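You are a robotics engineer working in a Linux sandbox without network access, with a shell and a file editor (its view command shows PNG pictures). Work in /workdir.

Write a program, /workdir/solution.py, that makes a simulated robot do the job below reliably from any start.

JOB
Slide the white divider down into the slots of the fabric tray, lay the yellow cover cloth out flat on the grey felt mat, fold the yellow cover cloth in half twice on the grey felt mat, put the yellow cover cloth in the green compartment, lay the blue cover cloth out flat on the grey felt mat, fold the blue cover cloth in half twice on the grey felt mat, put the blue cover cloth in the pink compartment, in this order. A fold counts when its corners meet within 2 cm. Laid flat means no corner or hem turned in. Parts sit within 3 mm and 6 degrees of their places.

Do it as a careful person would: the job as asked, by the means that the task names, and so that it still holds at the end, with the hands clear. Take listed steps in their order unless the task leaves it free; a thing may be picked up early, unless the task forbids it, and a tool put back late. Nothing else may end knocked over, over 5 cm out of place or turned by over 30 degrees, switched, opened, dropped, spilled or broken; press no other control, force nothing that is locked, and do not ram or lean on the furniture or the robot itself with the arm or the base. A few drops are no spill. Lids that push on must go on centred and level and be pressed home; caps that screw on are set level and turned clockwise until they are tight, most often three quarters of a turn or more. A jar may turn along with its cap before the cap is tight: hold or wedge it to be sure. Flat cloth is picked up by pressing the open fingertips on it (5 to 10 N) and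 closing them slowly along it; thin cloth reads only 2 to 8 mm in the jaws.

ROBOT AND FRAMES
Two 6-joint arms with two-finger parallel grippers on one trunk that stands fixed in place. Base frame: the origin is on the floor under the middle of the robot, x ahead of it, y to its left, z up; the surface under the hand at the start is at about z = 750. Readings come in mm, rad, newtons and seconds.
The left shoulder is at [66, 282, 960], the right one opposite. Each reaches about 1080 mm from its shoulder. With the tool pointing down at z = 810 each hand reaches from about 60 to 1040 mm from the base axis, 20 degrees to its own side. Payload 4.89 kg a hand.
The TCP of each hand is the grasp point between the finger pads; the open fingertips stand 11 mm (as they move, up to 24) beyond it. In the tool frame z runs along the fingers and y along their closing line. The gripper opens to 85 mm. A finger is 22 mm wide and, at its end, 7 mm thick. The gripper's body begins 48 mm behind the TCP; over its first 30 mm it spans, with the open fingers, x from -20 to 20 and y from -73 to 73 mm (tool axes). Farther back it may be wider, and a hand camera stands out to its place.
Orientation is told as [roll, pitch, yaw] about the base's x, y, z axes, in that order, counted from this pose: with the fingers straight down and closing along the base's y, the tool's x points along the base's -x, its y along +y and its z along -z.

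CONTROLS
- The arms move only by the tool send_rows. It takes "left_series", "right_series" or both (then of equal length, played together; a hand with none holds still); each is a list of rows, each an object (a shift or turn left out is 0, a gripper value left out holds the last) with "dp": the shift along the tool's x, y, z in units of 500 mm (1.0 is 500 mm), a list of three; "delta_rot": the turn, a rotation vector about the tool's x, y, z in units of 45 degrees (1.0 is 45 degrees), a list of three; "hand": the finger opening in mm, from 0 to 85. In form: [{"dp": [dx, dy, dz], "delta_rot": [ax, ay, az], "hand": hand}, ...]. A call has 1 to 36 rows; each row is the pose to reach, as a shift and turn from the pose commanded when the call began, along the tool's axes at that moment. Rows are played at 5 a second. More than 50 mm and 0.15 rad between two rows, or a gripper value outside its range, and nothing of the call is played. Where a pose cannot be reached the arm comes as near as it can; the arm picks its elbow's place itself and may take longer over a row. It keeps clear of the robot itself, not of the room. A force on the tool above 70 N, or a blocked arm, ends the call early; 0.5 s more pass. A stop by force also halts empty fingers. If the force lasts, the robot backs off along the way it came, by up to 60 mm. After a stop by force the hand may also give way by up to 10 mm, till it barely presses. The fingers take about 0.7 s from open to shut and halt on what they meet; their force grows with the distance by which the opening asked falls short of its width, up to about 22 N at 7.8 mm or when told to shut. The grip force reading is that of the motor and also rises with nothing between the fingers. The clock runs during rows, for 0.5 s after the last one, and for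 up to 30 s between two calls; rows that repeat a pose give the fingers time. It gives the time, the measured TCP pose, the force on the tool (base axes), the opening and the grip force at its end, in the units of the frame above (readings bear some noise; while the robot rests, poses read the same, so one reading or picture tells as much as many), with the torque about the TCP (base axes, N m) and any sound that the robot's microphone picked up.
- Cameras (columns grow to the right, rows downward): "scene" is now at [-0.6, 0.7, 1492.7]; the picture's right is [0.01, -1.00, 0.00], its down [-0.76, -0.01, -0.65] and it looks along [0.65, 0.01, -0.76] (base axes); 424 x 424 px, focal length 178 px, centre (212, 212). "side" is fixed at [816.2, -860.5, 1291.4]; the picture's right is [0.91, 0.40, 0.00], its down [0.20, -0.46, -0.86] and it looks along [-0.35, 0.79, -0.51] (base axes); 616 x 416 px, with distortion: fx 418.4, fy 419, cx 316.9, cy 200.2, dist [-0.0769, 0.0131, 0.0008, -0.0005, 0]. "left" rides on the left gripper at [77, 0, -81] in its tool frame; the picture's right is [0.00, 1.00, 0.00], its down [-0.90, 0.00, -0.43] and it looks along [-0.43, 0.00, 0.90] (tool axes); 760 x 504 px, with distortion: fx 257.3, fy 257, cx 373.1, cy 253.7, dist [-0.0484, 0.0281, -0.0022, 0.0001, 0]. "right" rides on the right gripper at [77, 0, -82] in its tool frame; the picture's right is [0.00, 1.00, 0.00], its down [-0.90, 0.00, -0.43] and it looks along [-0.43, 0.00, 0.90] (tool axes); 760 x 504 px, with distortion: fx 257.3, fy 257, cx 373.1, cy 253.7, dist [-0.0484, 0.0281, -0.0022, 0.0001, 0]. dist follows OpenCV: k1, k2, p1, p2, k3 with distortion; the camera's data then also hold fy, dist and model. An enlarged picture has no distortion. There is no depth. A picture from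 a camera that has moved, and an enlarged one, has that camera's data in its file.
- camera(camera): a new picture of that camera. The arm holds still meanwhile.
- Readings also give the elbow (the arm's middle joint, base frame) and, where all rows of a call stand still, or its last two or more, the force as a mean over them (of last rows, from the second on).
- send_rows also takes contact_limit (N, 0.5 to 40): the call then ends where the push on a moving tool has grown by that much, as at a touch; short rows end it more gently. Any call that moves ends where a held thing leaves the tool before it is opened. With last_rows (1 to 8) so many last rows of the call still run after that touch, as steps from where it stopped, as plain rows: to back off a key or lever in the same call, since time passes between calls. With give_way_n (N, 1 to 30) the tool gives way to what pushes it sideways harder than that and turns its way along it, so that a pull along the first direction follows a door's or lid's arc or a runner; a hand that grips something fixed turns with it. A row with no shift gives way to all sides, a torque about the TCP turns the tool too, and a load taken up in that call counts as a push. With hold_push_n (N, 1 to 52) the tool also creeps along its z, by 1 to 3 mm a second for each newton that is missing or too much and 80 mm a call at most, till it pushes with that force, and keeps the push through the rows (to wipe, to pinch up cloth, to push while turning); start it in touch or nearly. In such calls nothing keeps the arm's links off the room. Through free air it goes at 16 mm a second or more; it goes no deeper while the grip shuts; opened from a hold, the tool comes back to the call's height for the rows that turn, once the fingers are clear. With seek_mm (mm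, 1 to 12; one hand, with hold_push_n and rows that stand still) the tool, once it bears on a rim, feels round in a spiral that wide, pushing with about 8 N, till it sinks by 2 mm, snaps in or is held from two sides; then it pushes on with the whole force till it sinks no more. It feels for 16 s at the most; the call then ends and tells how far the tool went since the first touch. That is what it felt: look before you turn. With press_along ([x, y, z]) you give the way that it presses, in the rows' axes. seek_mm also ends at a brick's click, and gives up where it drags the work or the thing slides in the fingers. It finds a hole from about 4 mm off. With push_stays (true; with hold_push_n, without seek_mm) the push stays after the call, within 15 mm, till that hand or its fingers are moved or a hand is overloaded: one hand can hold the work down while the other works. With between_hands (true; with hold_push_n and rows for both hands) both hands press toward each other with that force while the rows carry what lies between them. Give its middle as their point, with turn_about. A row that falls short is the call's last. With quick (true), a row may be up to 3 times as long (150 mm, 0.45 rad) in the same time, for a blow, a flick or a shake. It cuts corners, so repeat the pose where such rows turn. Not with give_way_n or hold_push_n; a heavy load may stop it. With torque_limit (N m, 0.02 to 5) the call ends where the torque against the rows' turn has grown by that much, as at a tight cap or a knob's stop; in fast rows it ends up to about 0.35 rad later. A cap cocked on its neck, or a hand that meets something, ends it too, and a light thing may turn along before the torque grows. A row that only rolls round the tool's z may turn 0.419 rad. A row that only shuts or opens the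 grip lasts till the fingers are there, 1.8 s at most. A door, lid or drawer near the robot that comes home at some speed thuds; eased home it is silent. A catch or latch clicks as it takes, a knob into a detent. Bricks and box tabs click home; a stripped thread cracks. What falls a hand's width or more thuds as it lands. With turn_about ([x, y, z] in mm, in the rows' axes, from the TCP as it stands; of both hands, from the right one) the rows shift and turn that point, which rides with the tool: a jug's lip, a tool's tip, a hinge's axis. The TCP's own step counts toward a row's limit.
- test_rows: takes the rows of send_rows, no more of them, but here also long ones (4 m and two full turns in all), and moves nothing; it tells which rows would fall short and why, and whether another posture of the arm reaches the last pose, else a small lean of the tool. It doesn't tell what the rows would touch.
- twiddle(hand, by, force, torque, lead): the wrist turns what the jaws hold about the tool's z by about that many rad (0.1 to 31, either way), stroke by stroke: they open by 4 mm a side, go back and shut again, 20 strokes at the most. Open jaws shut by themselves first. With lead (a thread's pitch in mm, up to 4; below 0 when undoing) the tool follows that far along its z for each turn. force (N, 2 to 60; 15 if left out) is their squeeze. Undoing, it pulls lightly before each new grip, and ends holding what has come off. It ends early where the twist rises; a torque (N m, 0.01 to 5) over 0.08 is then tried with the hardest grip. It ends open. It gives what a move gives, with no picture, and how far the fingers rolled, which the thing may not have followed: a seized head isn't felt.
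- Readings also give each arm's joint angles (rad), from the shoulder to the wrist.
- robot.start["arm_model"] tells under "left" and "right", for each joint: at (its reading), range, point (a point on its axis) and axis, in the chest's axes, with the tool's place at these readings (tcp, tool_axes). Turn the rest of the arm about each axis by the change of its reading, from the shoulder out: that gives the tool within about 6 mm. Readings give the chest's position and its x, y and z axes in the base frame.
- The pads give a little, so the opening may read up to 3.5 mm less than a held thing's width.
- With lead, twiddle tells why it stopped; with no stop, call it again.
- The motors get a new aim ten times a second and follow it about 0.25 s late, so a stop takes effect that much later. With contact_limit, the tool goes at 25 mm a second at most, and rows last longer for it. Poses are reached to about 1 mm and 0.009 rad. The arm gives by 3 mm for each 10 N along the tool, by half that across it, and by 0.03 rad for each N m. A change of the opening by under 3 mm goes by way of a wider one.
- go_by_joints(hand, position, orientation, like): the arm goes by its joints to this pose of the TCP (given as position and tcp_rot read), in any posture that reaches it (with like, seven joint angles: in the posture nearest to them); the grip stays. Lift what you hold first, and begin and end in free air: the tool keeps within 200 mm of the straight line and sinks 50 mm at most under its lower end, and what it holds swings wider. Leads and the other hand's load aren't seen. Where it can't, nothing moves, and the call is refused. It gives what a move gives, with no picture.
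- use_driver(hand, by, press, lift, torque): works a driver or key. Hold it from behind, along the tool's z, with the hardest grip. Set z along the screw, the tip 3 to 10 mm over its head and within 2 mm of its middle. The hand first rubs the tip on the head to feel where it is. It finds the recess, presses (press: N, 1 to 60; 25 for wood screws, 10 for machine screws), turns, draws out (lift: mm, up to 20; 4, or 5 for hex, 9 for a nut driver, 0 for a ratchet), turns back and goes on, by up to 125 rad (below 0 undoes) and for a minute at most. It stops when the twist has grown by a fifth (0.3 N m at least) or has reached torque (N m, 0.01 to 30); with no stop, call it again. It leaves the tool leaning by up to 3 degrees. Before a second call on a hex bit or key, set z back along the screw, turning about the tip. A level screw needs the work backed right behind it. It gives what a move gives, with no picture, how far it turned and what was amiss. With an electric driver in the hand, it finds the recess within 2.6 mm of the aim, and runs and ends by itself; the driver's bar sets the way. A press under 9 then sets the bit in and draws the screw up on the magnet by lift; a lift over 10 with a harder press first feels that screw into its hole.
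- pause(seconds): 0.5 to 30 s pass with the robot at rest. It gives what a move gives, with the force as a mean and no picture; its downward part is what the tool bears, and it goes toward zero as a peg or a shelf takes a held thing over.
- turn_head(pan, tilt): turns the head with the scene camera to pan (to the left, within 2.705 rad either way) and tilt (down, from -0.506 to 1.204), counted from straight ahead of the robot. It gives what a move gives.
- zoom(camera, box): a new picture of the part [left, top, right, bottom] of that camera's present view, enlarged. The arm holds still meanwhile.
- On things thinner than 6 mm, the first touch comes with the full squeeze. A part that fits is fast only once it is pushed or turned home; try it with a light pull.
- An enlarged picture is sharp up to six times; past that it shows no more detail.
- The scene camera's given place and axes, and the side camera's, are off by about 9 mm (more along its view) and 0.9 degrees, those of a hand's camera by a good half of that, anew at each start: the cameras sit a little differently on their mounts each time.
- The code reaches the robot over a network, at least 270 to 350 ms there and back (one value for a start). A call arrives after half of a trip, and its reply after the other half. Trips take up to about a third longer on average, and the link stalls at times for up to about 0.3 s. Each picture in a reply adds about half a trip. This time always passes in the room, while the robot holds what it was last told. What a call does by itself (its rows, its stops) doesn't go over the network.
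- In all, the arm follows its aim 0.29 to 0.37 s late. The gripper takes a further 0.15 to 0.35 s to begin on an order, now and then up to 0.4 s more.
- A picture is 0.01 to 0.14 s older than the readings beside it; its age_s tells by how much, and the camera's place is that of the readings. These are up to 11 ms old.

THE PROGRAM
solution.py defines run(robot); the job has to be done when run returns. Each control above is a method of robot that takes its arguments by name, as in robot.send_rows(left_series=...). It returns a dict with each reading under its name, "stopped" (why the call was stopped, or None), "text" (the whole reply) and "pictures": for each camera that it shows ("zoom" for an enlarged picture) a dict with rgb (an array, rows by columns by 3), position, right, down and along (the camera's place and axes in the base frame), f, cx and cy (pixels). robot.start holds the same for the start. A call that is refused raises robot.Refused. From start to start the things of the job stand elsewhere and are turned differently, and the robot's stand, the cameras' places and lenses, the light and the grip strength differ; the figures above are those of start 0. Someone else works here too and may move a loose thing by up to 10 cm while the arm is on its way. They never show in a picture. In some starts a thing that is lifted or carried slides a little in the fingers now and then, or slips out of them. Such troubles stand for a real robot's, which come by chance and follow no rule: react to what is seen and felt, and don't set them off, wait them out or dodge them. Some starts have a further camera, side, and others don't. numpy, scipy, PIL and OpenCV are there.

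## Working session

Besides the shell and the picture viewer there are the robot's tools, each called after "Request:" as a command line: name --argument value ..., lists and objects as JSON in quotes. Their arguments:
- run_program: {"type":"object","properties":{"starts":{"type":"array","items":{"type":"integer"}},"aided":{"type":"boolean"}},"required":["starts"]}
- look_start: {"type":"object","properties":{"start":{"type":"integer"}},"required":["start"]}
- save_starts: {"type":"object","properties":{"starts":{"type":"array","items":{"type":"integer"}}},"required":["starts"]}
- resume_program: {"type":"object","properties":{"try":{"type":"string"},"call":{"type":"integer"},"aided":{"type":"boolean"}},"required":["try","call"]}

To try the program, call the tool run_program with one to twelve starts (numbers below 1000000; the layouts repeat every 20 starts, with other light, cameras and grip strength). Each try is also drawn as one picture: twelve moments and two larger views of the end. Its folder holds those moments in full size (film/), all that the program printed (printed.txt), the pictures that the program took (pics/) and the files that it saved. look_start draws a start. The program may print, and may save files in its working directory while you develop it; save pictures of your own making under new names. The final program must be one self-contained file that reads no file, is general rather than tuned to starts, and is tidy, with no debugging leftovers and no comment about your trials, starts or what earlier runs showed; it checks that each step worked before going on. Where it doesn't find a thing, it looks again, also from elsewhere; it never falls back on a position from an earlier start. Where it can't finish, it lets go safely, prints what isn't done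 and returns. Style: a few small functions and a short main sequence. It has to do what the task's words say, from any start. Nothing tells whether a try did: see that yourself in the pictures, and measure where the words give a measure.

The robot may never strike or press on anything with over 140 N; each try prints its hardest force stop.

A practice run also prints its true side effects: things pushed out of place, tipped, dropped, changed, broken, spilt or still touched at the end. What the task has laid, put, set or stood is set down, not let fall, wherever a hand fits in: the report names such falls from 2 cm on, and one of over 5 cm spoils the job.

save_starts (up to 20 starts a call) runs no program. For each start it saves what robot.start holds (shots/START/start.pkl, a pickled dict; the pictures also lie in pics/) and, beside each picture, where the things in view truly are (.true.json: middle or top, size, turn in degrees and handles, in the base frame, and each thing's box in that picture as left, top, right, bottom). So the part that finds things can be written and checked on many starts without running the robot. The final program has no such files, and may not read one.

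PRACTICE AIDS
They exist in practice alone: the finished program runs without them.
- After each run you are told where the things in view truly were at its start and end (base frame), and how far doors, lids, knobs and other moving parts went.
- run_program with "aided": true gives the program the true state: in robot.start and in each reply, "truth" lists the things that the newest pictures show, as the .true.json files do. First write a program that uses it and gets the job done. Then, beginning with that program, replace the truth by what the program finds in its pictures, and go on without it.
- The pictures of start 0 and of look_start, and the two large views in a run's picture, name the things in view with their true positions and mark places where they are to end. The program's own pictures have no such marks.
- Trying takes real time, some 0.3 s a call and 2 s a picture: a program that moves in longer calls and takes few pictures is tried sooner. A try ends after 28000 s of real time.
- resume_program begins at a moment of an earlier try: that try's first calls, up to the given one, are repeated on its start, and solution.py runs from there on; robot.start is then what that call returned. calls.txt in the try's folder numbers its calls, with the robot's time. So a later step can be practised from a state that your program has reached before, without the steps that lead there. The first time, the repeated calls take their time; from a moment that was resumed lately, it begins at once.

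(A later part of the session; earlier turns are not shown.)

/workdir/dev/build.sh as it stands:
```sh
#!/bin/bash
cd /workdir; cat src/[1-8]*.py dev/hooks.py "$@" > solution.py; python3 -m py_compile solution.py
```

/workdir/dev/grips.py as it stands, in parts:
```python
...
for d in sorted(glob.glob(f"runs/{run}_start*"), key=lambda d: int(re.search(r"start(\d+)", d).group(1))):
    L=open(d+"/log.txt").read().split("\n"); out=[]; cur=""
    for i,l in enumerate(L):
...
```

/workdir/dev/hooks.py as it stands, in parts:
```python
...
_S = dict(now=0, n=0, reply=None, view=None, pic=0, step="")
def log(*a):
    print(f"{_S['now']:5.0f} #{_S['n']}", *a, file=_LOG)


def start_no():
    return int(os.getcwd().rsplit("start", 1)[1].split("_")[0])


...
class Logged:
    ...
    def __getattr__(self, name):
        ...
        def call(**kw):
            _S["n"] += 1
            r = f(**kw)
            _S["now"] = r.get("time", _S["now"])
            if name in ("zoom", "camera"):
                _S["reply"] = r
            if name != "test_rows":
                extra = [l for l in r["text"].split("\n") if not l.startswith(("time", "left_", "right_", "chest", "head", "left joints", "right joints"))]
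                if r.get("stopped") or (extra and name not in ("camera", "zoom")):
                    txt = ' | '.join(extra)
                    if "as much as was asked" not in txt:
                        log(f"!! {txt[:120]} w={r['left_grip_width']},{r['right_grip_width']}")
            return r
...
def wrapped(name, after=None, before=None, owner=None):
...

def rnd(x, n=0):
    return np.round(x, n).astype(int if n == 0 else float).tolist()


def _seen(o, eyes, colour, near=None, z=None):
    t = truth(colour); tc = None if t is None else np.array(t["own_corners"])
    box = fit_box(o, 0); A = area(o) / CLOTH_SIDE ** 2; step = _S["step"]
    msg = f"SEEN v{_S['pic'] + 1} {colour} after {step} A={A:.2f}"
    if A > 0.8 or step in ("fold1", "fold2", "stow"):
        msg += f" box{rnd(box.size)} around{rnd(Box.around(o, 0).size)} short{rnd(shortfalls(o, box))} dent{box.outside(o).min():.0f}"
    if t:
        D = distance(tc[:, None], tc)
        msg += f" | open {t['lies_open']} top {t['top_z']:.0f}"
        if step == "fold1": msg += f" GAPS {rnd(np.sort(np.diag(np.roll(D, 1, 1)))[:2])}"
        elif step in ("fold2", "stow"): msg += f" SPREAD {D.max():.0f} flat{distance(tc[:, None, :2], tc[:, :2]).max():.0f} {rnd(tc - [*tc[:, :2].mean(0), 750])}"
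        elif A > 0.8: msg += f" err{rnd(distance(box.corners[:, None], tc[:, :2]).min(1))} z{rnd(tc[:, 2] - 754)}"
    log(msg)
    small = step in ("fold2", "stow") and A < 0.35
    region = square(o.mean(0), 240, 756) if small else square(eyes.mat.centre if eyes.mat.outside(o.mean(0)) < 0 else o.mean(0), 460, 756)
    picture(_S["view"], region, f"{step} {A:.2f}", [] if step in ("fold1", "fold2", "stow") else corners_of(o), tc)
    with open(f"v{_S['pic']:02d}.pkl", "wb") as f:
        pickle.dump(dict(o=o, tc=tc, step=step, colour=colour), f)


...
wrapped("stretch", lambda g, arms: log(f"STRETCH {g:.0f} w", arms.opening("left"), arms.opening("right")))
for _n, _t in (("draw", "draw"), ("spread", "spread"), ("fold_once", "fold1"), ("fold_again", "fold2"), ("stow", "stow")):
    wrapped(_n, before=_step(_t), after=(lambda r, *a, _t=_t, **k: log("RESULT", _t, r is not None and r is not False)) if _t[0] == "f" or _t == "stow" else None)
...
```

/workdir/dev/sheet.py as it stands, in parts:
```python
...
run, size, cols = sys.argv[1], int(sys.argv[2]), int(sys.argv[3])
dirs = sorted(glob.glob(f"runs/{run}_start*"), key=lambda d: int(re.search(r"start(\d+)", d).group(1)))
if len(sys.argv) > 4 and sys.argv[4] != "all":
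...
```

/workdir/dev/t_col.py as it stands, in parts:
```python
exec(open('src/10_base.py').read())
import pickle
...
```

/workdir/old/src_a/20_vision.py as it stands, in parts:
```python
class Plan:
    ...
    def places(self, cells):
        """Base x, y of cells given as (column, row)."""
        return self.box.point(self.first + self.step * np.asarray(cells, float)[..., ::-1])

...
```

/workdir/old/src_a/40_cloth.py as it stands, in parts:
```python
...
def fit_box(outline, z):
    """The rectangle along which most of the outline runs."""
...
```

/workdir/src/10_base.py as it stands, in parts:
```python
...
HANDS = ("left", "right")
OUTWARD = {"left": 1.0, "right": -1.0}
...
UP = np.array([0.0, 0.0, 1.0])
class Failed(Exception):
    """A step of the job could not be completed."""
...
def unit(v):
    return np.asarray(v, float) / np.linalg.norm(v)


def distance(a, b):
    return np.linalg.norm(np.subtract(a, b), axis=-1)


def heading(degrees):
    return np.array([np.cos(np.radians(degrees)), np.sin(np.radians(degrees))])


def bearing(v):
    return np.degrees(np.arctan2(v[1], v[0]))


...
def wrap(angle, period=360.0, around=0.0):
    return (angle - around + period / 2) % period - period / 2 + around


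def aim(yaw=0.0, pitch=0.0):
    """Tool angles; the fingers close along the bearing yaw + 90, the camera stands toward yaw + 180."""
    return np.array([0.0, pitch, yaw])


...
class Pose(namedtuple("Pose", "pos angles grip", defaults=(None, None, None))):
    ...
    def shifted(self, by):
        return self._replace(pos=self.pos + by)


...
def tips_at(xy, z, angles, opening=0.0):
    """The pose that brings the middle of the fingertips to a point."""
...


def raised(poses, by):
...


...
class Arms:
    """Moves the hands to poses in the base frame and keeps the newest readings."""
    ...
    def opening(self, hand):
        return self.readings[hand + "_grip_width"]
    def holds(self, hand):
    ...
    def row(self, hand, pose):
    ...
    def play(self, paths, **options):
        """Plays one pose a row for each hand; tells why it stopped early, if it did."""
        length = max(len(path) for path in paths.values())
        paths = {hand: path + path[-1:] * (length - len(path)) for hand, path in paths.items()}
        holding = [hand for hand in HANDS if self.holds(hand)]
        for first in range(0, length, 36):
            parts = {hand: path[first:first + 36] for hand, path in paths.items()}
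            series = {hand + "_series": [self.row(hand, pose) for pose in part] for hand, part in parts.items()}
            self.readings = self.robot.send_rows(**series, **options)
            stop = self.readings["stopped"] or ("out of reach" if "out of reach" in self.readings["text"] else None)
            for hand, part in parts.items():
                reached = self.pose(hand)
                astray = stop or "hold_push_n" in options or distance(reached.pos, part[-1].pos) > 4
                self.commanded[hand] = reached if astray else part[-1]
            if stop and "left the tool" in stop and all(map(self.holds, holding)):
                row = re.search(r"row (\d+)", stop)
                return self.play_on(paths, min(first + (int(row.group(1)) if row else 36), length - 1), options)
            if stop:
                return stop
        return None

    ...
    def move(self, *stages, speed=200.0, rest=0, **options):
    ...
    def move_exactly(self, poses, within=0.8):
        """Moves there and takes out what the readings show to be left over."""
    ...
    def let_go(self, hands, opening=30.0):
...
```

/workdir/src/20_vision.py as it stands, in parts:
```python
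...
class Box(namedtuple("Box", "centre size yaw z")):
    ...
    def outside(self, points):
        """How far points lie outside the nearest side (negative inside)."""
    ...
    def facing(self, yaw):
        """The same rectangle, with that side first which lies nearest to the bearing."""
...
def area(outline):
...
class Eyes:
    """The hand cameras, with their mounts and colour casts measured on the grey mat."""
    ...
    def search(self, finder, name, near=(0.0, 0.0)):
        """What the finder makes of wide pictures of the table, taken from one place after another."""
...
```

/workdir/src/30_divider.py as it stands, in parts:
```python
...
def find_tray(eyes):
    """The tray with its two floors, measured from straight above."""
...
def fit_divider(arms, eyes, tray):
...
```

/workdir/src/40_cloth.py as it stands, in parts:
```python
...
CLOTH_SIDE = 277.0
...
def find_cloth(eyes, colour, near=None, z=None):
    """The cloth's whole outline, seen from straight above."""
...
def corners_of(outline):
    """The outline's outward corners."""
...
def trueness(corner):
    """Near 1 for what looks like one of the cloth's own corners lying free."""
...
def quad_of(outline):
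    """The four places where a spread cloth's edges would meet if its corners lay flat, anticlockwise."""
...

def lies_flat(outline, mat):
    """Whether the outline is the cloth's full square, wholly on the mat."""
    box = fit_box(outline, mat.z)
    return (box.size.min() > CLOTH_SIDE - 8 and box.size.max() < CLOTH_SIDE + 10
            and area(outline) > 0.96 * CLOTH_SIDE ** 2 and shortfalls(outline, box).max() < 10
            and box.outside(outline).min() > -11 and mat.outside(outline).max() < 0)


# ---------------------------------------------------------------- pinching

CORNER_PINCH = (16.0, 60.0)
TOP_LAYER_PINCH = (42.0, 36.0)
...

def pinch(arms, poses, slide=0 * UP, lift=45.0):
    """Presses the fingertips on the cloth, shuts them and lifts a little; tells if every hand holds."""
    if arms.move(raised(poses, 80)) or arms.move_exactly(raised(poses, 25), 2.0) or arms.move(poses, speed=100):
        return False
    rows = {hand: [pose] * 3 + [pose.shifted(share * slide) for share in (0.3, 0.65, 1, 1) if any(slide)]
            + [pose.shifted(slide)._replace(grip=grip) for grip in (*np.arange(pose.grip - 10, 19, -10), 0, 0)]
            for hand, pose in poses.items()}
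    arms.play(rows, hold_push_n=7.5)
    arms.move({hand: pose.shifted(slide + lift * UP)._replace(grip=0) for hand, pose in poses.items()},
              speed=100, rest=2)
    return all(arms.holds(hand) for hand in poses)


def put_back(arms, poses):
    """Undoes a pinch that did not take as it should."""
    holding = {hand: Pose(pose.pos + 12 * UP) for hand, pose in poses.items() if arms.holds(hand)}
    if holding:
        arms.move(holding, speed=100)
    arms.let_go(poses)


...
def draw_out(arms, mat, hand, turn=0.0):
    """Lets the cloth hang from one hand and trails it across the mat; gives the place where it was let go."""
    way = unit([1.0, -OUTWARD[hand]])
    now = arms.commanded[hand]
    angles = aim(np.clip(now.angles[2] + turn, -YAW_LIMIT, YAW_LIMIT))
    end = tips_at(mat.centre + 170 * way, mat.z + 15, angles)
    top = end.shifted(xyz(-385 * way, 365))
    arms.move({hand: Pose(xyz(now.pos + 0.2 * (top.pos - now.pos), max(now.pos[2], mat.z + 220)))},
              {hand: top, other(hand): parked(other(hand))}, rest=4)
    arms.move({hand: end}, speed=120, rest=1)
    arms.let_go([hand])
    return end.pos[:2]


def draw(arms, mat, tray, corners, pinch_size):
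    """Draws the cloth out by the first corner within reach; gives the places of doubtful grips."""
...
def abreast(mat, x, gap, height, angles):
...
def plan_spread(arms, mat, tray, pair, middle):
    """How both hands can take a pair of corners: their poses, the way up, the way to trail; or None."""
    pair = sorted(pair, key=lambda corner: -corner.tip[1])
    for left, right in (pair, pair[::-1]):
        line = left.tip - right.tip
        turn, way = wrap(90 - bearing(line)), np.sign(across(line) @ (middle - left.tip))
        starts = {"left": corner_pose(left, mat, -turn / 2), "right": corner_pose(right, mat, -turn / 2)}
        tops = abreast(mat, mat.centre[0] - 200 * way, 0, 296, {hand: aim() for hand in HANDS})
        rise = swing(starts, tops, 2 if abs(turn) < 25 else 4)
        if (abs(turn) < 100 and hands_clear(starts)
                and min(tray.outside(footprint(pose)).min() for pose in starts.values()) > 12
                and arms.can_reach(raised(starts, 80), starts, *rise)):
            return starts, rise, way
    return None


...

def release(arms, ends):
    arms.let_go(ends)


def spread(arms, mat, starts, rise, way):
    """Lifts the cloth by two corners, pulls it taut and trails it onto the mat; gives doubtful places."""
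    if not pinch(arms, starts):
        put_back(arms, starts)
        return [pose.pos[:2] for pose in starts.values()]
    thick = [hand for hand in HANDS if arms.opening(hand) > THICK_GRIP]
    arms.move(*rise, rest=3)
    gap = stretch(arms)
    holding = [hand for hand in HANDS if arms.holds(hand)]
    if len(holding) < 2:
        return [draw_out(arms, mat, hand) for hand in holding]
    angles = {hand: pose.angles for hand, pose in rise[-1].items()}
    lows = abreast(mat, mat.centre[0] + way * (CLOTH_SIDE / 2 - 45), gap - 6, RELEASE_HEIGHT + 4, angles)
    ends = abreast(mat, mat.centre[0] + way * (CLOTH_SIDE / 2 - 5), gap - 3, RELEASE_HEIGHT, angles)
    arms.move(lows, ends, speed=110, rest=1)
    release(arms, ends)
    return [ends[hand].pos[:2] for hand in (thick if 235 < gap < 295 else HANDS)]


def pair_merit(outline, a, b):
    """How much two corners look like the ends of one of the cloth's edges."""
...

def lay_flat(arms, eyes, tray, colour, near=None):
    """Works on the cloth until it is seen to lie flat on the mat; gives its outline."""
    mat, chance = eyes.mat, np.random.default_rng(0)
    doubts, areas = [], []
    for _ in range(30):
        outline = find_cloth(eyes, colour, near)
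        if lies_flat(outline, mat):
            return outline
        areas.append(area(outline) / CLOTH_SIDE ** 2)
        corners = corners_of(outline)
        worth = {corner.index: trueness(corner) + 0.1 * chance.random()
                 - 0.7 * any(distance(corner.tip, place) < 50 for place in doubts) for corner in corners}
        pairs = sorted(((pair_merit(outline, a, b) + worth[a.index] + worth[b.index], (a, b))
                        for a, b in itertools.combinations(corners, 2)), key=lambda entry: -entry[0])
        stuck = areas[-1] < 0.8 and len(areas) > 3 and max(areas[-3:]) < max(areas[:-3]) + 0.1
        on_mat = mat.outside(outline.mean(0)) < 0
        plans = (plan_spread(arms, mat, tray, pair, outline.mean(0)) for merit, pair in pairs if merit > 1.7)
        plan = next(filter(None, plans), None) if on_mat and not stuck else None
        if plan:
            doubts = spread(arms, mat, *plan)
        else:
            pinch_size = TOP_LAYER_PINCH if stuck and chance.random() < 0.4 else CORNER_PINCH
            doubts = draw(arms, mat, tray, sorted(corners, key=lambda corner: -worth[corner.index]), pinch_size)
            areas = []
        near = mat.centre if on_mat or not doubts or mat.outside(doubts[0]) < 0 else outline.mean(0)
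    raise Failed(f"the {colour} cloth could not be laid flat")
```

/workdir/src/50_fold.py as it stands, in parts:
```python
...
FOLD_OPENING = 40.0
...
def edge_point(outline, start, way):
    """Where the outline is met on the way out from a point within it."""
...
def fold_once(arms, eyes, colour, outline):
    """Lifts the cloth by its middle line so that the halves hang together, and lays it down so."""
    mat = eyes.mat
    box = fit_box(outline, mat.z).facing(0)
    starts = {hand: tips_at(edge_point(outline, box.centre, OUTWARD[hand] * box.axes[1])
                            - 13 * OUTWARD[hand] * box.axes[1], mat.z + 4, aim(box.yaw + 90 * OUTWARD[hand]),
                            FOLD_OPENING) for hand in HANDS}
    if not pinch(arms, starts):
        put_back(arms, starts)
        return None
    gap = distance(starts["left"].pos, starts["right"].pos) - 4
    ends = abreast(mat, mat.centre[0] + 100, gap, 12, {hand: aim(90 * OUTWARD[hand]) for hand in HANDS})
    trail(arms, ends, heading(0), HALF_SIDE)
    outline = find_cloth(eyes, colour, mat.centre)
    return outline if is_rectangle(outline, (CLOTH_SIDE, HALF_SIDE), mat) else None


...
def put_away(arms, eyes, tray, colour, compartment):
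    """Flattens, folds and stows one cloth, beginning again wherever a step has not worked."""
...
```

View /workdir/dev/m.png

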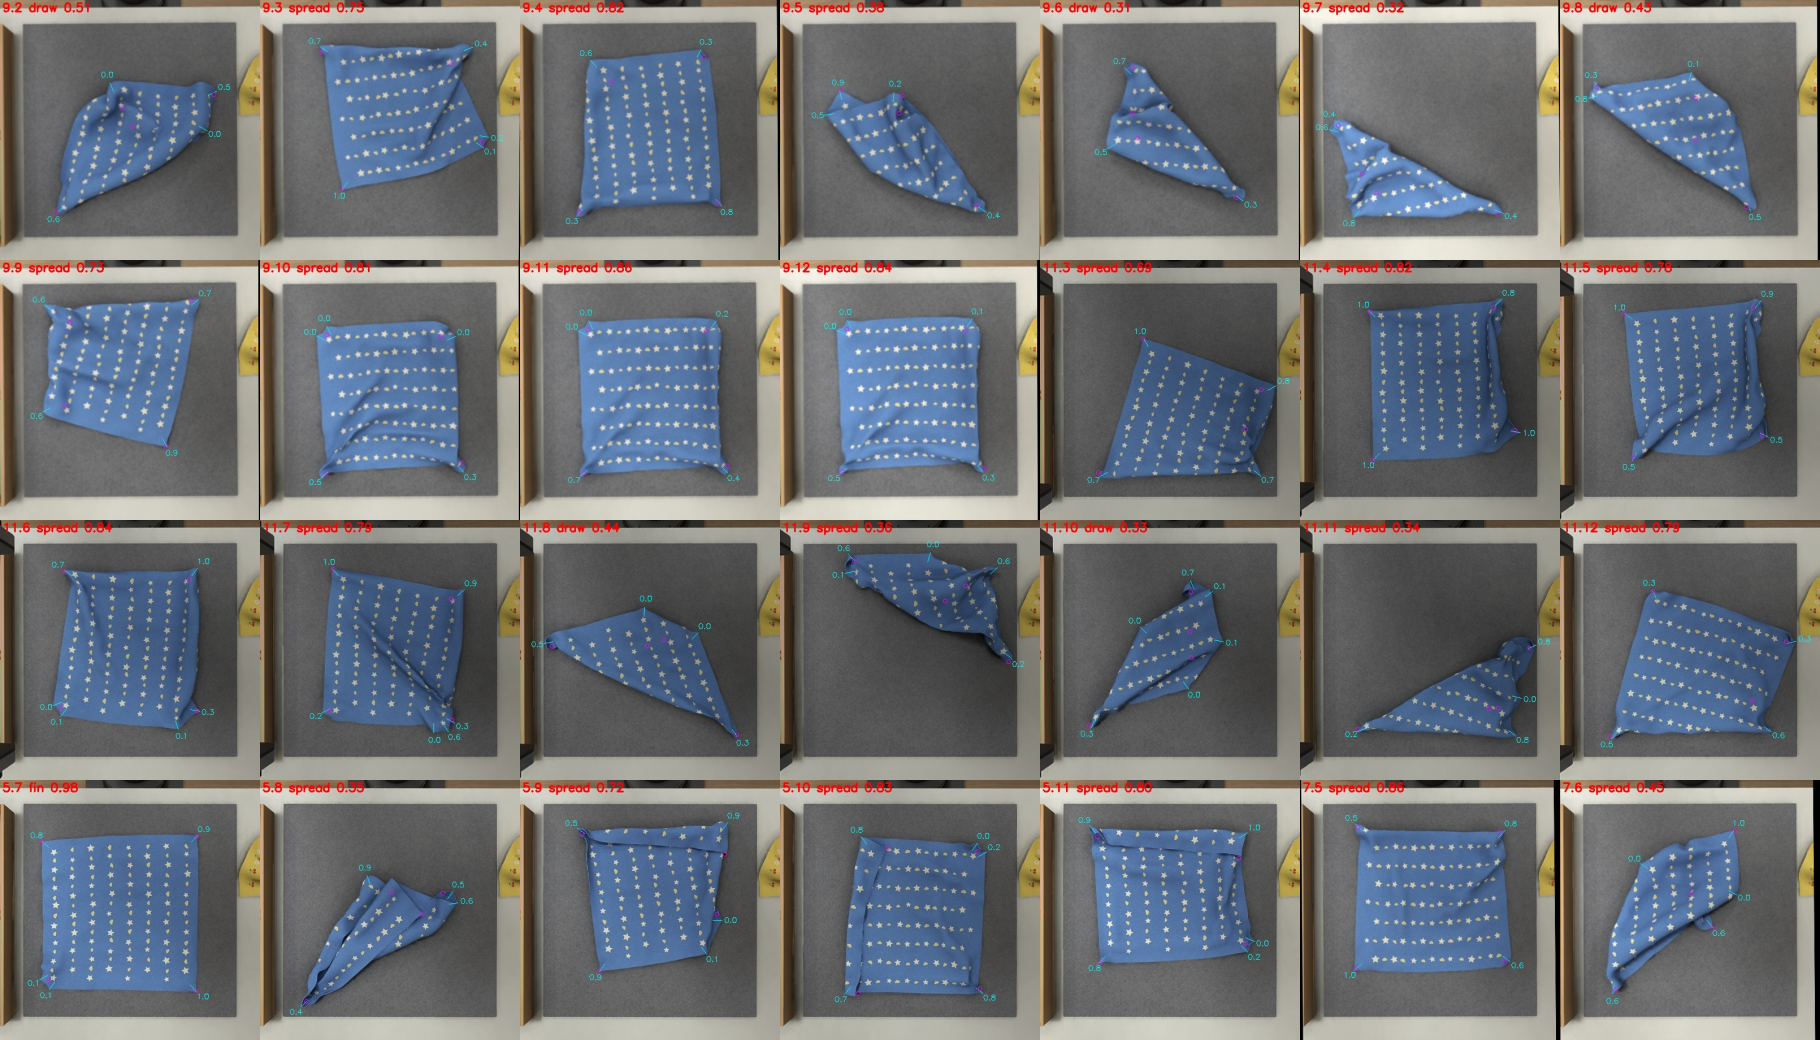

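```bash
cd /workdir; python3 - <<'E'
p='src/10_base.py'; s=open(p).read()
s=s.replace('''            if stop and "left the tool" in stop and all(map(self.holds, holding)):''','''            if stop and "left the tool" in stop and holding and all(map(self.holds, holding)):''')
open(p,'w').write(s)
p='src/40_cloth.py'; s=open(p).read()
a=s.index("def lies_flat"); b=s.index("# ---------------------------------------------------------------- pinching")
s=s[:a]+'''def openness(outline):
    return area(outline) / CLOTH_SIDE ** 2


def lies_flat(outline, mat):
    """Whether the outline is the cloth's full square, with all four corners out, wholly on the mat."""
    if not 0.955 < openness(outline) < 1.06 or mat.outside(outline).max() > -3:
        return False
    quad = quad_of(outline)
    return (distance(quad, np.roll(quad, 1, 0)).min() > CLOTH_SIDE - 16
            and distance(quad[:, None], outline).min(1).max() < 9)


'''+s[b:]
a=s.index("def pinch("); b=s.index("def put_back")
s=s[:a]+'''def shut_on_cloth(arms, hands):
    """Presses the open fingertips down and shuts them slowly."""
    for _ in range(3):
        widest = max(arms.opening(hand) for hand in hands)
        shares = [1, 1, 1, *np.arange(widest - 10, 19, -10) / widest, 0, 0]
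        if not arms.play({hand: [arms.commanded[hand]._replace(grip=min(share * arms.opening(hand), 85))
                                 for share in shares] for hand in hands}, hold_push_n=7.5):
            return


def pinch(arms, poses, slide=0 * UP, lift=45.0):
    """Pinches the cloth up at these poses and lifts it a little; tells if every hand holds."""
    if arms.move(raised(poses, 80)) or arms.move_exactly(raised(poses, 25), 2.0) or arms.move(poses, speed=100):
        return False
    if any(slide):
        arms.play({hand: [pose.shifted(share * slide) for share in (0, 0, 0, 0.3, 0.65, 1)]
                   for hand, pose in poses.items()}, hold_push_n=7.5)
    shut_on_cloth(arms, poses)
    arms.move({hand: pose.shifted(slide + lift * UP)._replace(grip=0) for hand, pose in poses.items()},
              speed=100, rest=2)
    return all(arms.holds(hand) for hand in poses)


'''+s[b:]
s=s.replace("mat.centre[0] - 200 * way, 0, 296","mat.centre[0] - 180 * way, 0, 296")
a=s.index("    angles = {hand: pose.angles for hand, pose in rise[-1].items()}"); b=s.index("    return [ends[hand].pos[:2] for hand in (thick")
s=s[:a]+'''    ends = abreast(mat, mat.centre[0] + way * (CLOTH_SIDE / 2 - 10), gap - 6, RELEASE_HEIGHT,
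                   {hand: pose.angles for hand, pose in rise[-1].items()})
    arms.move(ends, speed=110, rest=1)
    arms.let_go(HANDS)
'''+s[b:]
s=s.replace('''def release(arms, ends):
    arms.let_go(ends)


''','')
s=s.replace("mat.centre + 170 * way, mat.z + 15","mat.centre + 170 * way, mat.z + RELEASE_HEIGHT")
a=s.index("def lay_flat")
s=s[:a]+'''SMOOTH = 0


def squared(quad):
    """The corners of the fully spread cloth that lie nearest to these."""
    spokes = (quad - quad.mean(0)) @ [1, 1j]
    yaw = np.degrees(np.angle(spokes @ (-1j) ** np.arange(4)))
    return quad.mean(0) + (CLOTH_SIDE + 3) / np.sqrt(2) * heading(yaw + 90 * np.arange(4)).T


def smooth(arms, mat, quad):
    """Strokes the corners outward with the shut fingertips, two at a time."""
    goals, ordered = squared(quad), np.argsort(quad[:, 0])
    for pair in (ordered[:2], ordered[2:]):
        index = dict(zip(HANDS, pair[np.argsort(-quad[pair, 1])]))
        inward = {hand: unit(quad.mean(0) - quad[i]) for hand, i in index.items()}

        def tips(corners, depth, height):
            return {hand: tips_at(corners[i] + depth * inward[hand], mat.z + height,
                                  aim(wrap(bearing(inward[hand]), 180))) for hand, i in index.items()}
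        depth = (10, 22, 20)[SMOOTH]
        first = tips(quad, depth + (24, 0, 22)[SMOOTH], 9)
        arms.move(raised(first, 60))
        arms.move(first, tips(quad, depth, 4), speed=70)
        shares = [0, 0, 0] + ([] if SMOOTH == 0 else [0.15, 0.4, 0.65, 0.9, 1, 1])
        rows = [tips(quad + share * (goals - quad), depth, 4) for share in shares]
        arms.play({hand: [row[hand] for row in rows] for hand in HANDS}, hold_push_n=3.5)
        arms.move(raised(arms.commanded, 60))


def unfold(arms, mat, tray, outline, doubts, chance, afresh):
    """Spreads the cloth by two corners if it can, else draws it out by one; gives the doubtful places."""
    corners = corners_of(outline)
    worth = {corner.index: trueness(corner) + 0.1 * chance.random()
             - 0.7 * any(distance(corner.tip, place) < 50 for place in doubts) for corner in corners}
    pairs = sorted(((pair_merit(outline, a, b) + worth[a.index] + worth[b.index], (a, b))
                    for a, b in itertools.combinations(corners, 2)), key=lambda entry: -entry[0])
    if not afresh and mat.outside(outline.mean(0)) < 0:
        for merit, pair in pairs:
            plan = merit > 1.7 and plan_spread(arms, mat, tray, pair, outline.mean(0))
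            if plan:
                return spread(arms, mat, *plan)
    pinch_size = TOP_LAYER_PINCH if afresh and chance.random() < 0.4 else CORNER_PINCH
    return draw(arms, mat, tray, sorted(corners, key=lambda corner: -worth[corner.index]), pinch_size)


def lay_flat(arms, eyes, tray, colour, near=None):
    """Works on the cloth until it is seen to lie flat on the mat; gives its outline."""
    mat, chance = eyes.mat, np.random.default_rng(0)
    doubts, history, smoothed = [], [], []
    for _ in range(45):
        outline = find_cloth(eyes, colour, near)
        if lies_flat(outline, mat):
            return outline
        share = openness(outline)
        if share > 0.8 and mat.outside(outline).max() < 0 and len(smoothed) < (2 if share > 0.9 else 1):
            smooth(arms, mat, quad_of(outline))
            smoothed.append(share)
            continue
        history.append(share)
        afresh = share < 0.9 and len(history) > 3 and max(history[-3:]) < max(history[:-3]) + 0.1
        doubts = unfold(arms, mat, tray, outline, doubts, chance, afresh)
        history, smoothed = [] if afresh else history, []
        near = mat.centre if not doubts or mat.outside(doubts[0]) < 0 else doubts[0]
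    raise Failed(f"the {colour} cloth could not be laid flat")
'''
open(p,'w').write(s)
p='src/50_fold.py'; s=open(p).read()
a=s.index("    box = fit_box(outline, mat.z).facing(0)\n    starts"); b=s.index("    if not pinch(arms, starts):")
s=s[:a]+'''    quad = quad_of(outline)
    middles = sorted((quad + np.roll(quad, 1, 0)) / 2, key=lambda middle: -middle[1])
    line = unit(middles[0] - middles[-1])
    starts = {hand: tips_at(edge_point(outline, (middles[0] + middles[-1]) / 2, OUTWARD[hand] * line)
                            - 13 * OUTWARD[hand] * line, mat.z + 4, aim(bearing(line) - 90 + 90 * OUTWARD[hand]),
                            FOLD_OPENING) for hand in HANDS}
'''+s[b:]
open(p,'w').write(s)
p='dev/hooks.py'; s=open(p).read()
s=s.replace('''(("draw", "draw"), ''','''(("draw", "draw"), ("smooth", "iron"), ''')
s=s.replace('''        elif A > 0.8: msg += f" err{rnd(distance(box.corners[:, None], tc[:, :2]).min(1))} z{rnd(tc[:, 2] - 754)}"''','''        elif A > 0.8:
            q = quad_of(o); order = distance(q[:, None], tc[:, :2]).argmin(1)
            msg += f" err{rnd(distance(q, tc[order, :2]))} z{rnd(tc[order, 2] - 754)}"''')
s=s.replace('''    if A > 0.8 or step in ("fold1", "fold2", "stow"):''','''    if A > 0.8:
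        q = quad_of(o); msg += f" sh{rnd(distance(q[:, None], o).min(1))} {rnd(distance(q, np.roll(q, 1, 0)))}"
    elif step in ("fold1", "fold2", "stow"):''')
s=s.replace('''if "as much as was asked" not in txt:''','''if "as much as was asked" not in txt and (r.get("stopped") or not txt.startswith("stops so far") or "|" in txt):''')
s=s.replace('''def rnd(x, n=0):
    return np.round(x, n).astype(int if n == 0 else float).tolist()''','''def rnd(x, n=0):
    return str(np.round(x, n).astype(int if n == 0 else float).tolist()).replace(" ", "")''')
open(p,'w').write(s)
E
cat > dev/f1.py <<'E'

@guarded
def run(robot):
    global EDGE_SLIDE, SMOOTH, RELEASE_HEIGHT
    k = start_no()
    EDGE_SLIDE = [0, 9][k // 2 % 2]
    SMOOTH = k % 3
    RELEASE_HEIGHT = [25, 16][k // 6 % 2]
    arms = Arms(robot)
    eyes = Eyes(arms)
    tray = find_tray(eyes)
    fit_divider(arms, eyes, tray.box)
    colour, comp = [("yellow", "green"), ("blue", "pink")][k % 2]
    def limit(*a, **kw):
        if _S["now"] > 480: raise Failed("dev time limit")
    wrapped("spread", before=limit); wrapped("draw", before=limit)
    put_away(arms, eyes, tray, colour, comp)
E
cat > dev/data.py <<'E'
import sys,glob,re,json
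# data.py RUN [regex of lines to show] [starts]
run=sys.argv[1]; pat=sys.argv[2] if len(sys.argv)>2 else None
for d in sorted(glob.glob(f"runs/{run}_start*"), key=lambda d: int(re.search(r"start(\d+)", d).group(1))):
    k=d.split("start")[1]
    if len(sys.argv)>3 and k not in sys.argv[3].split(","): continue
    L=open(d+"/log.txt").read().strip().split("\n")
    seq=[]
    for l in L:
        m=re.search(r"after (\w+) A=([\d.]+)",l)
        if m: seq.append({"start":"@","fold1":"F","fold2":"G","stow":"T"}.get(m.group(1),m.group(1)[0])+m.group(2).replace("0.","").replace("1.","1"))
        elif "FLAT" in l: seq.append("FLAT")
        elif "RESULT" in l: seq.append("ok" if "True" in l else "NO")
    print(k+":", " ".join(seq), "|", L[-1][-60:])
    for l in L:
        if pat and re.search(pat,l): print("    ",re.sub(r"^ *\d+ (#\d+) (SEEN|PINCH)?|yellow after|blue after","\\1",l)[:190])
E
dev/build.sh dev/f1.py; python3 - <<'E'
import glob
exec(''.join(open(f).read() for f in sorted(glob.glob('/workdir/src/*.py'))))
q=np.array([[130,135],[-125,130],[-130,-120],[135,-128.]])+[600,0]
print(squared(q))
E
```

```text
[[ 742.90599067  143.84282856]
 [ 462.90717144  144.65599067]
 [ 462.09400933 -135.34282856]
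 [ 742.09282856 -136.15599067]]
```

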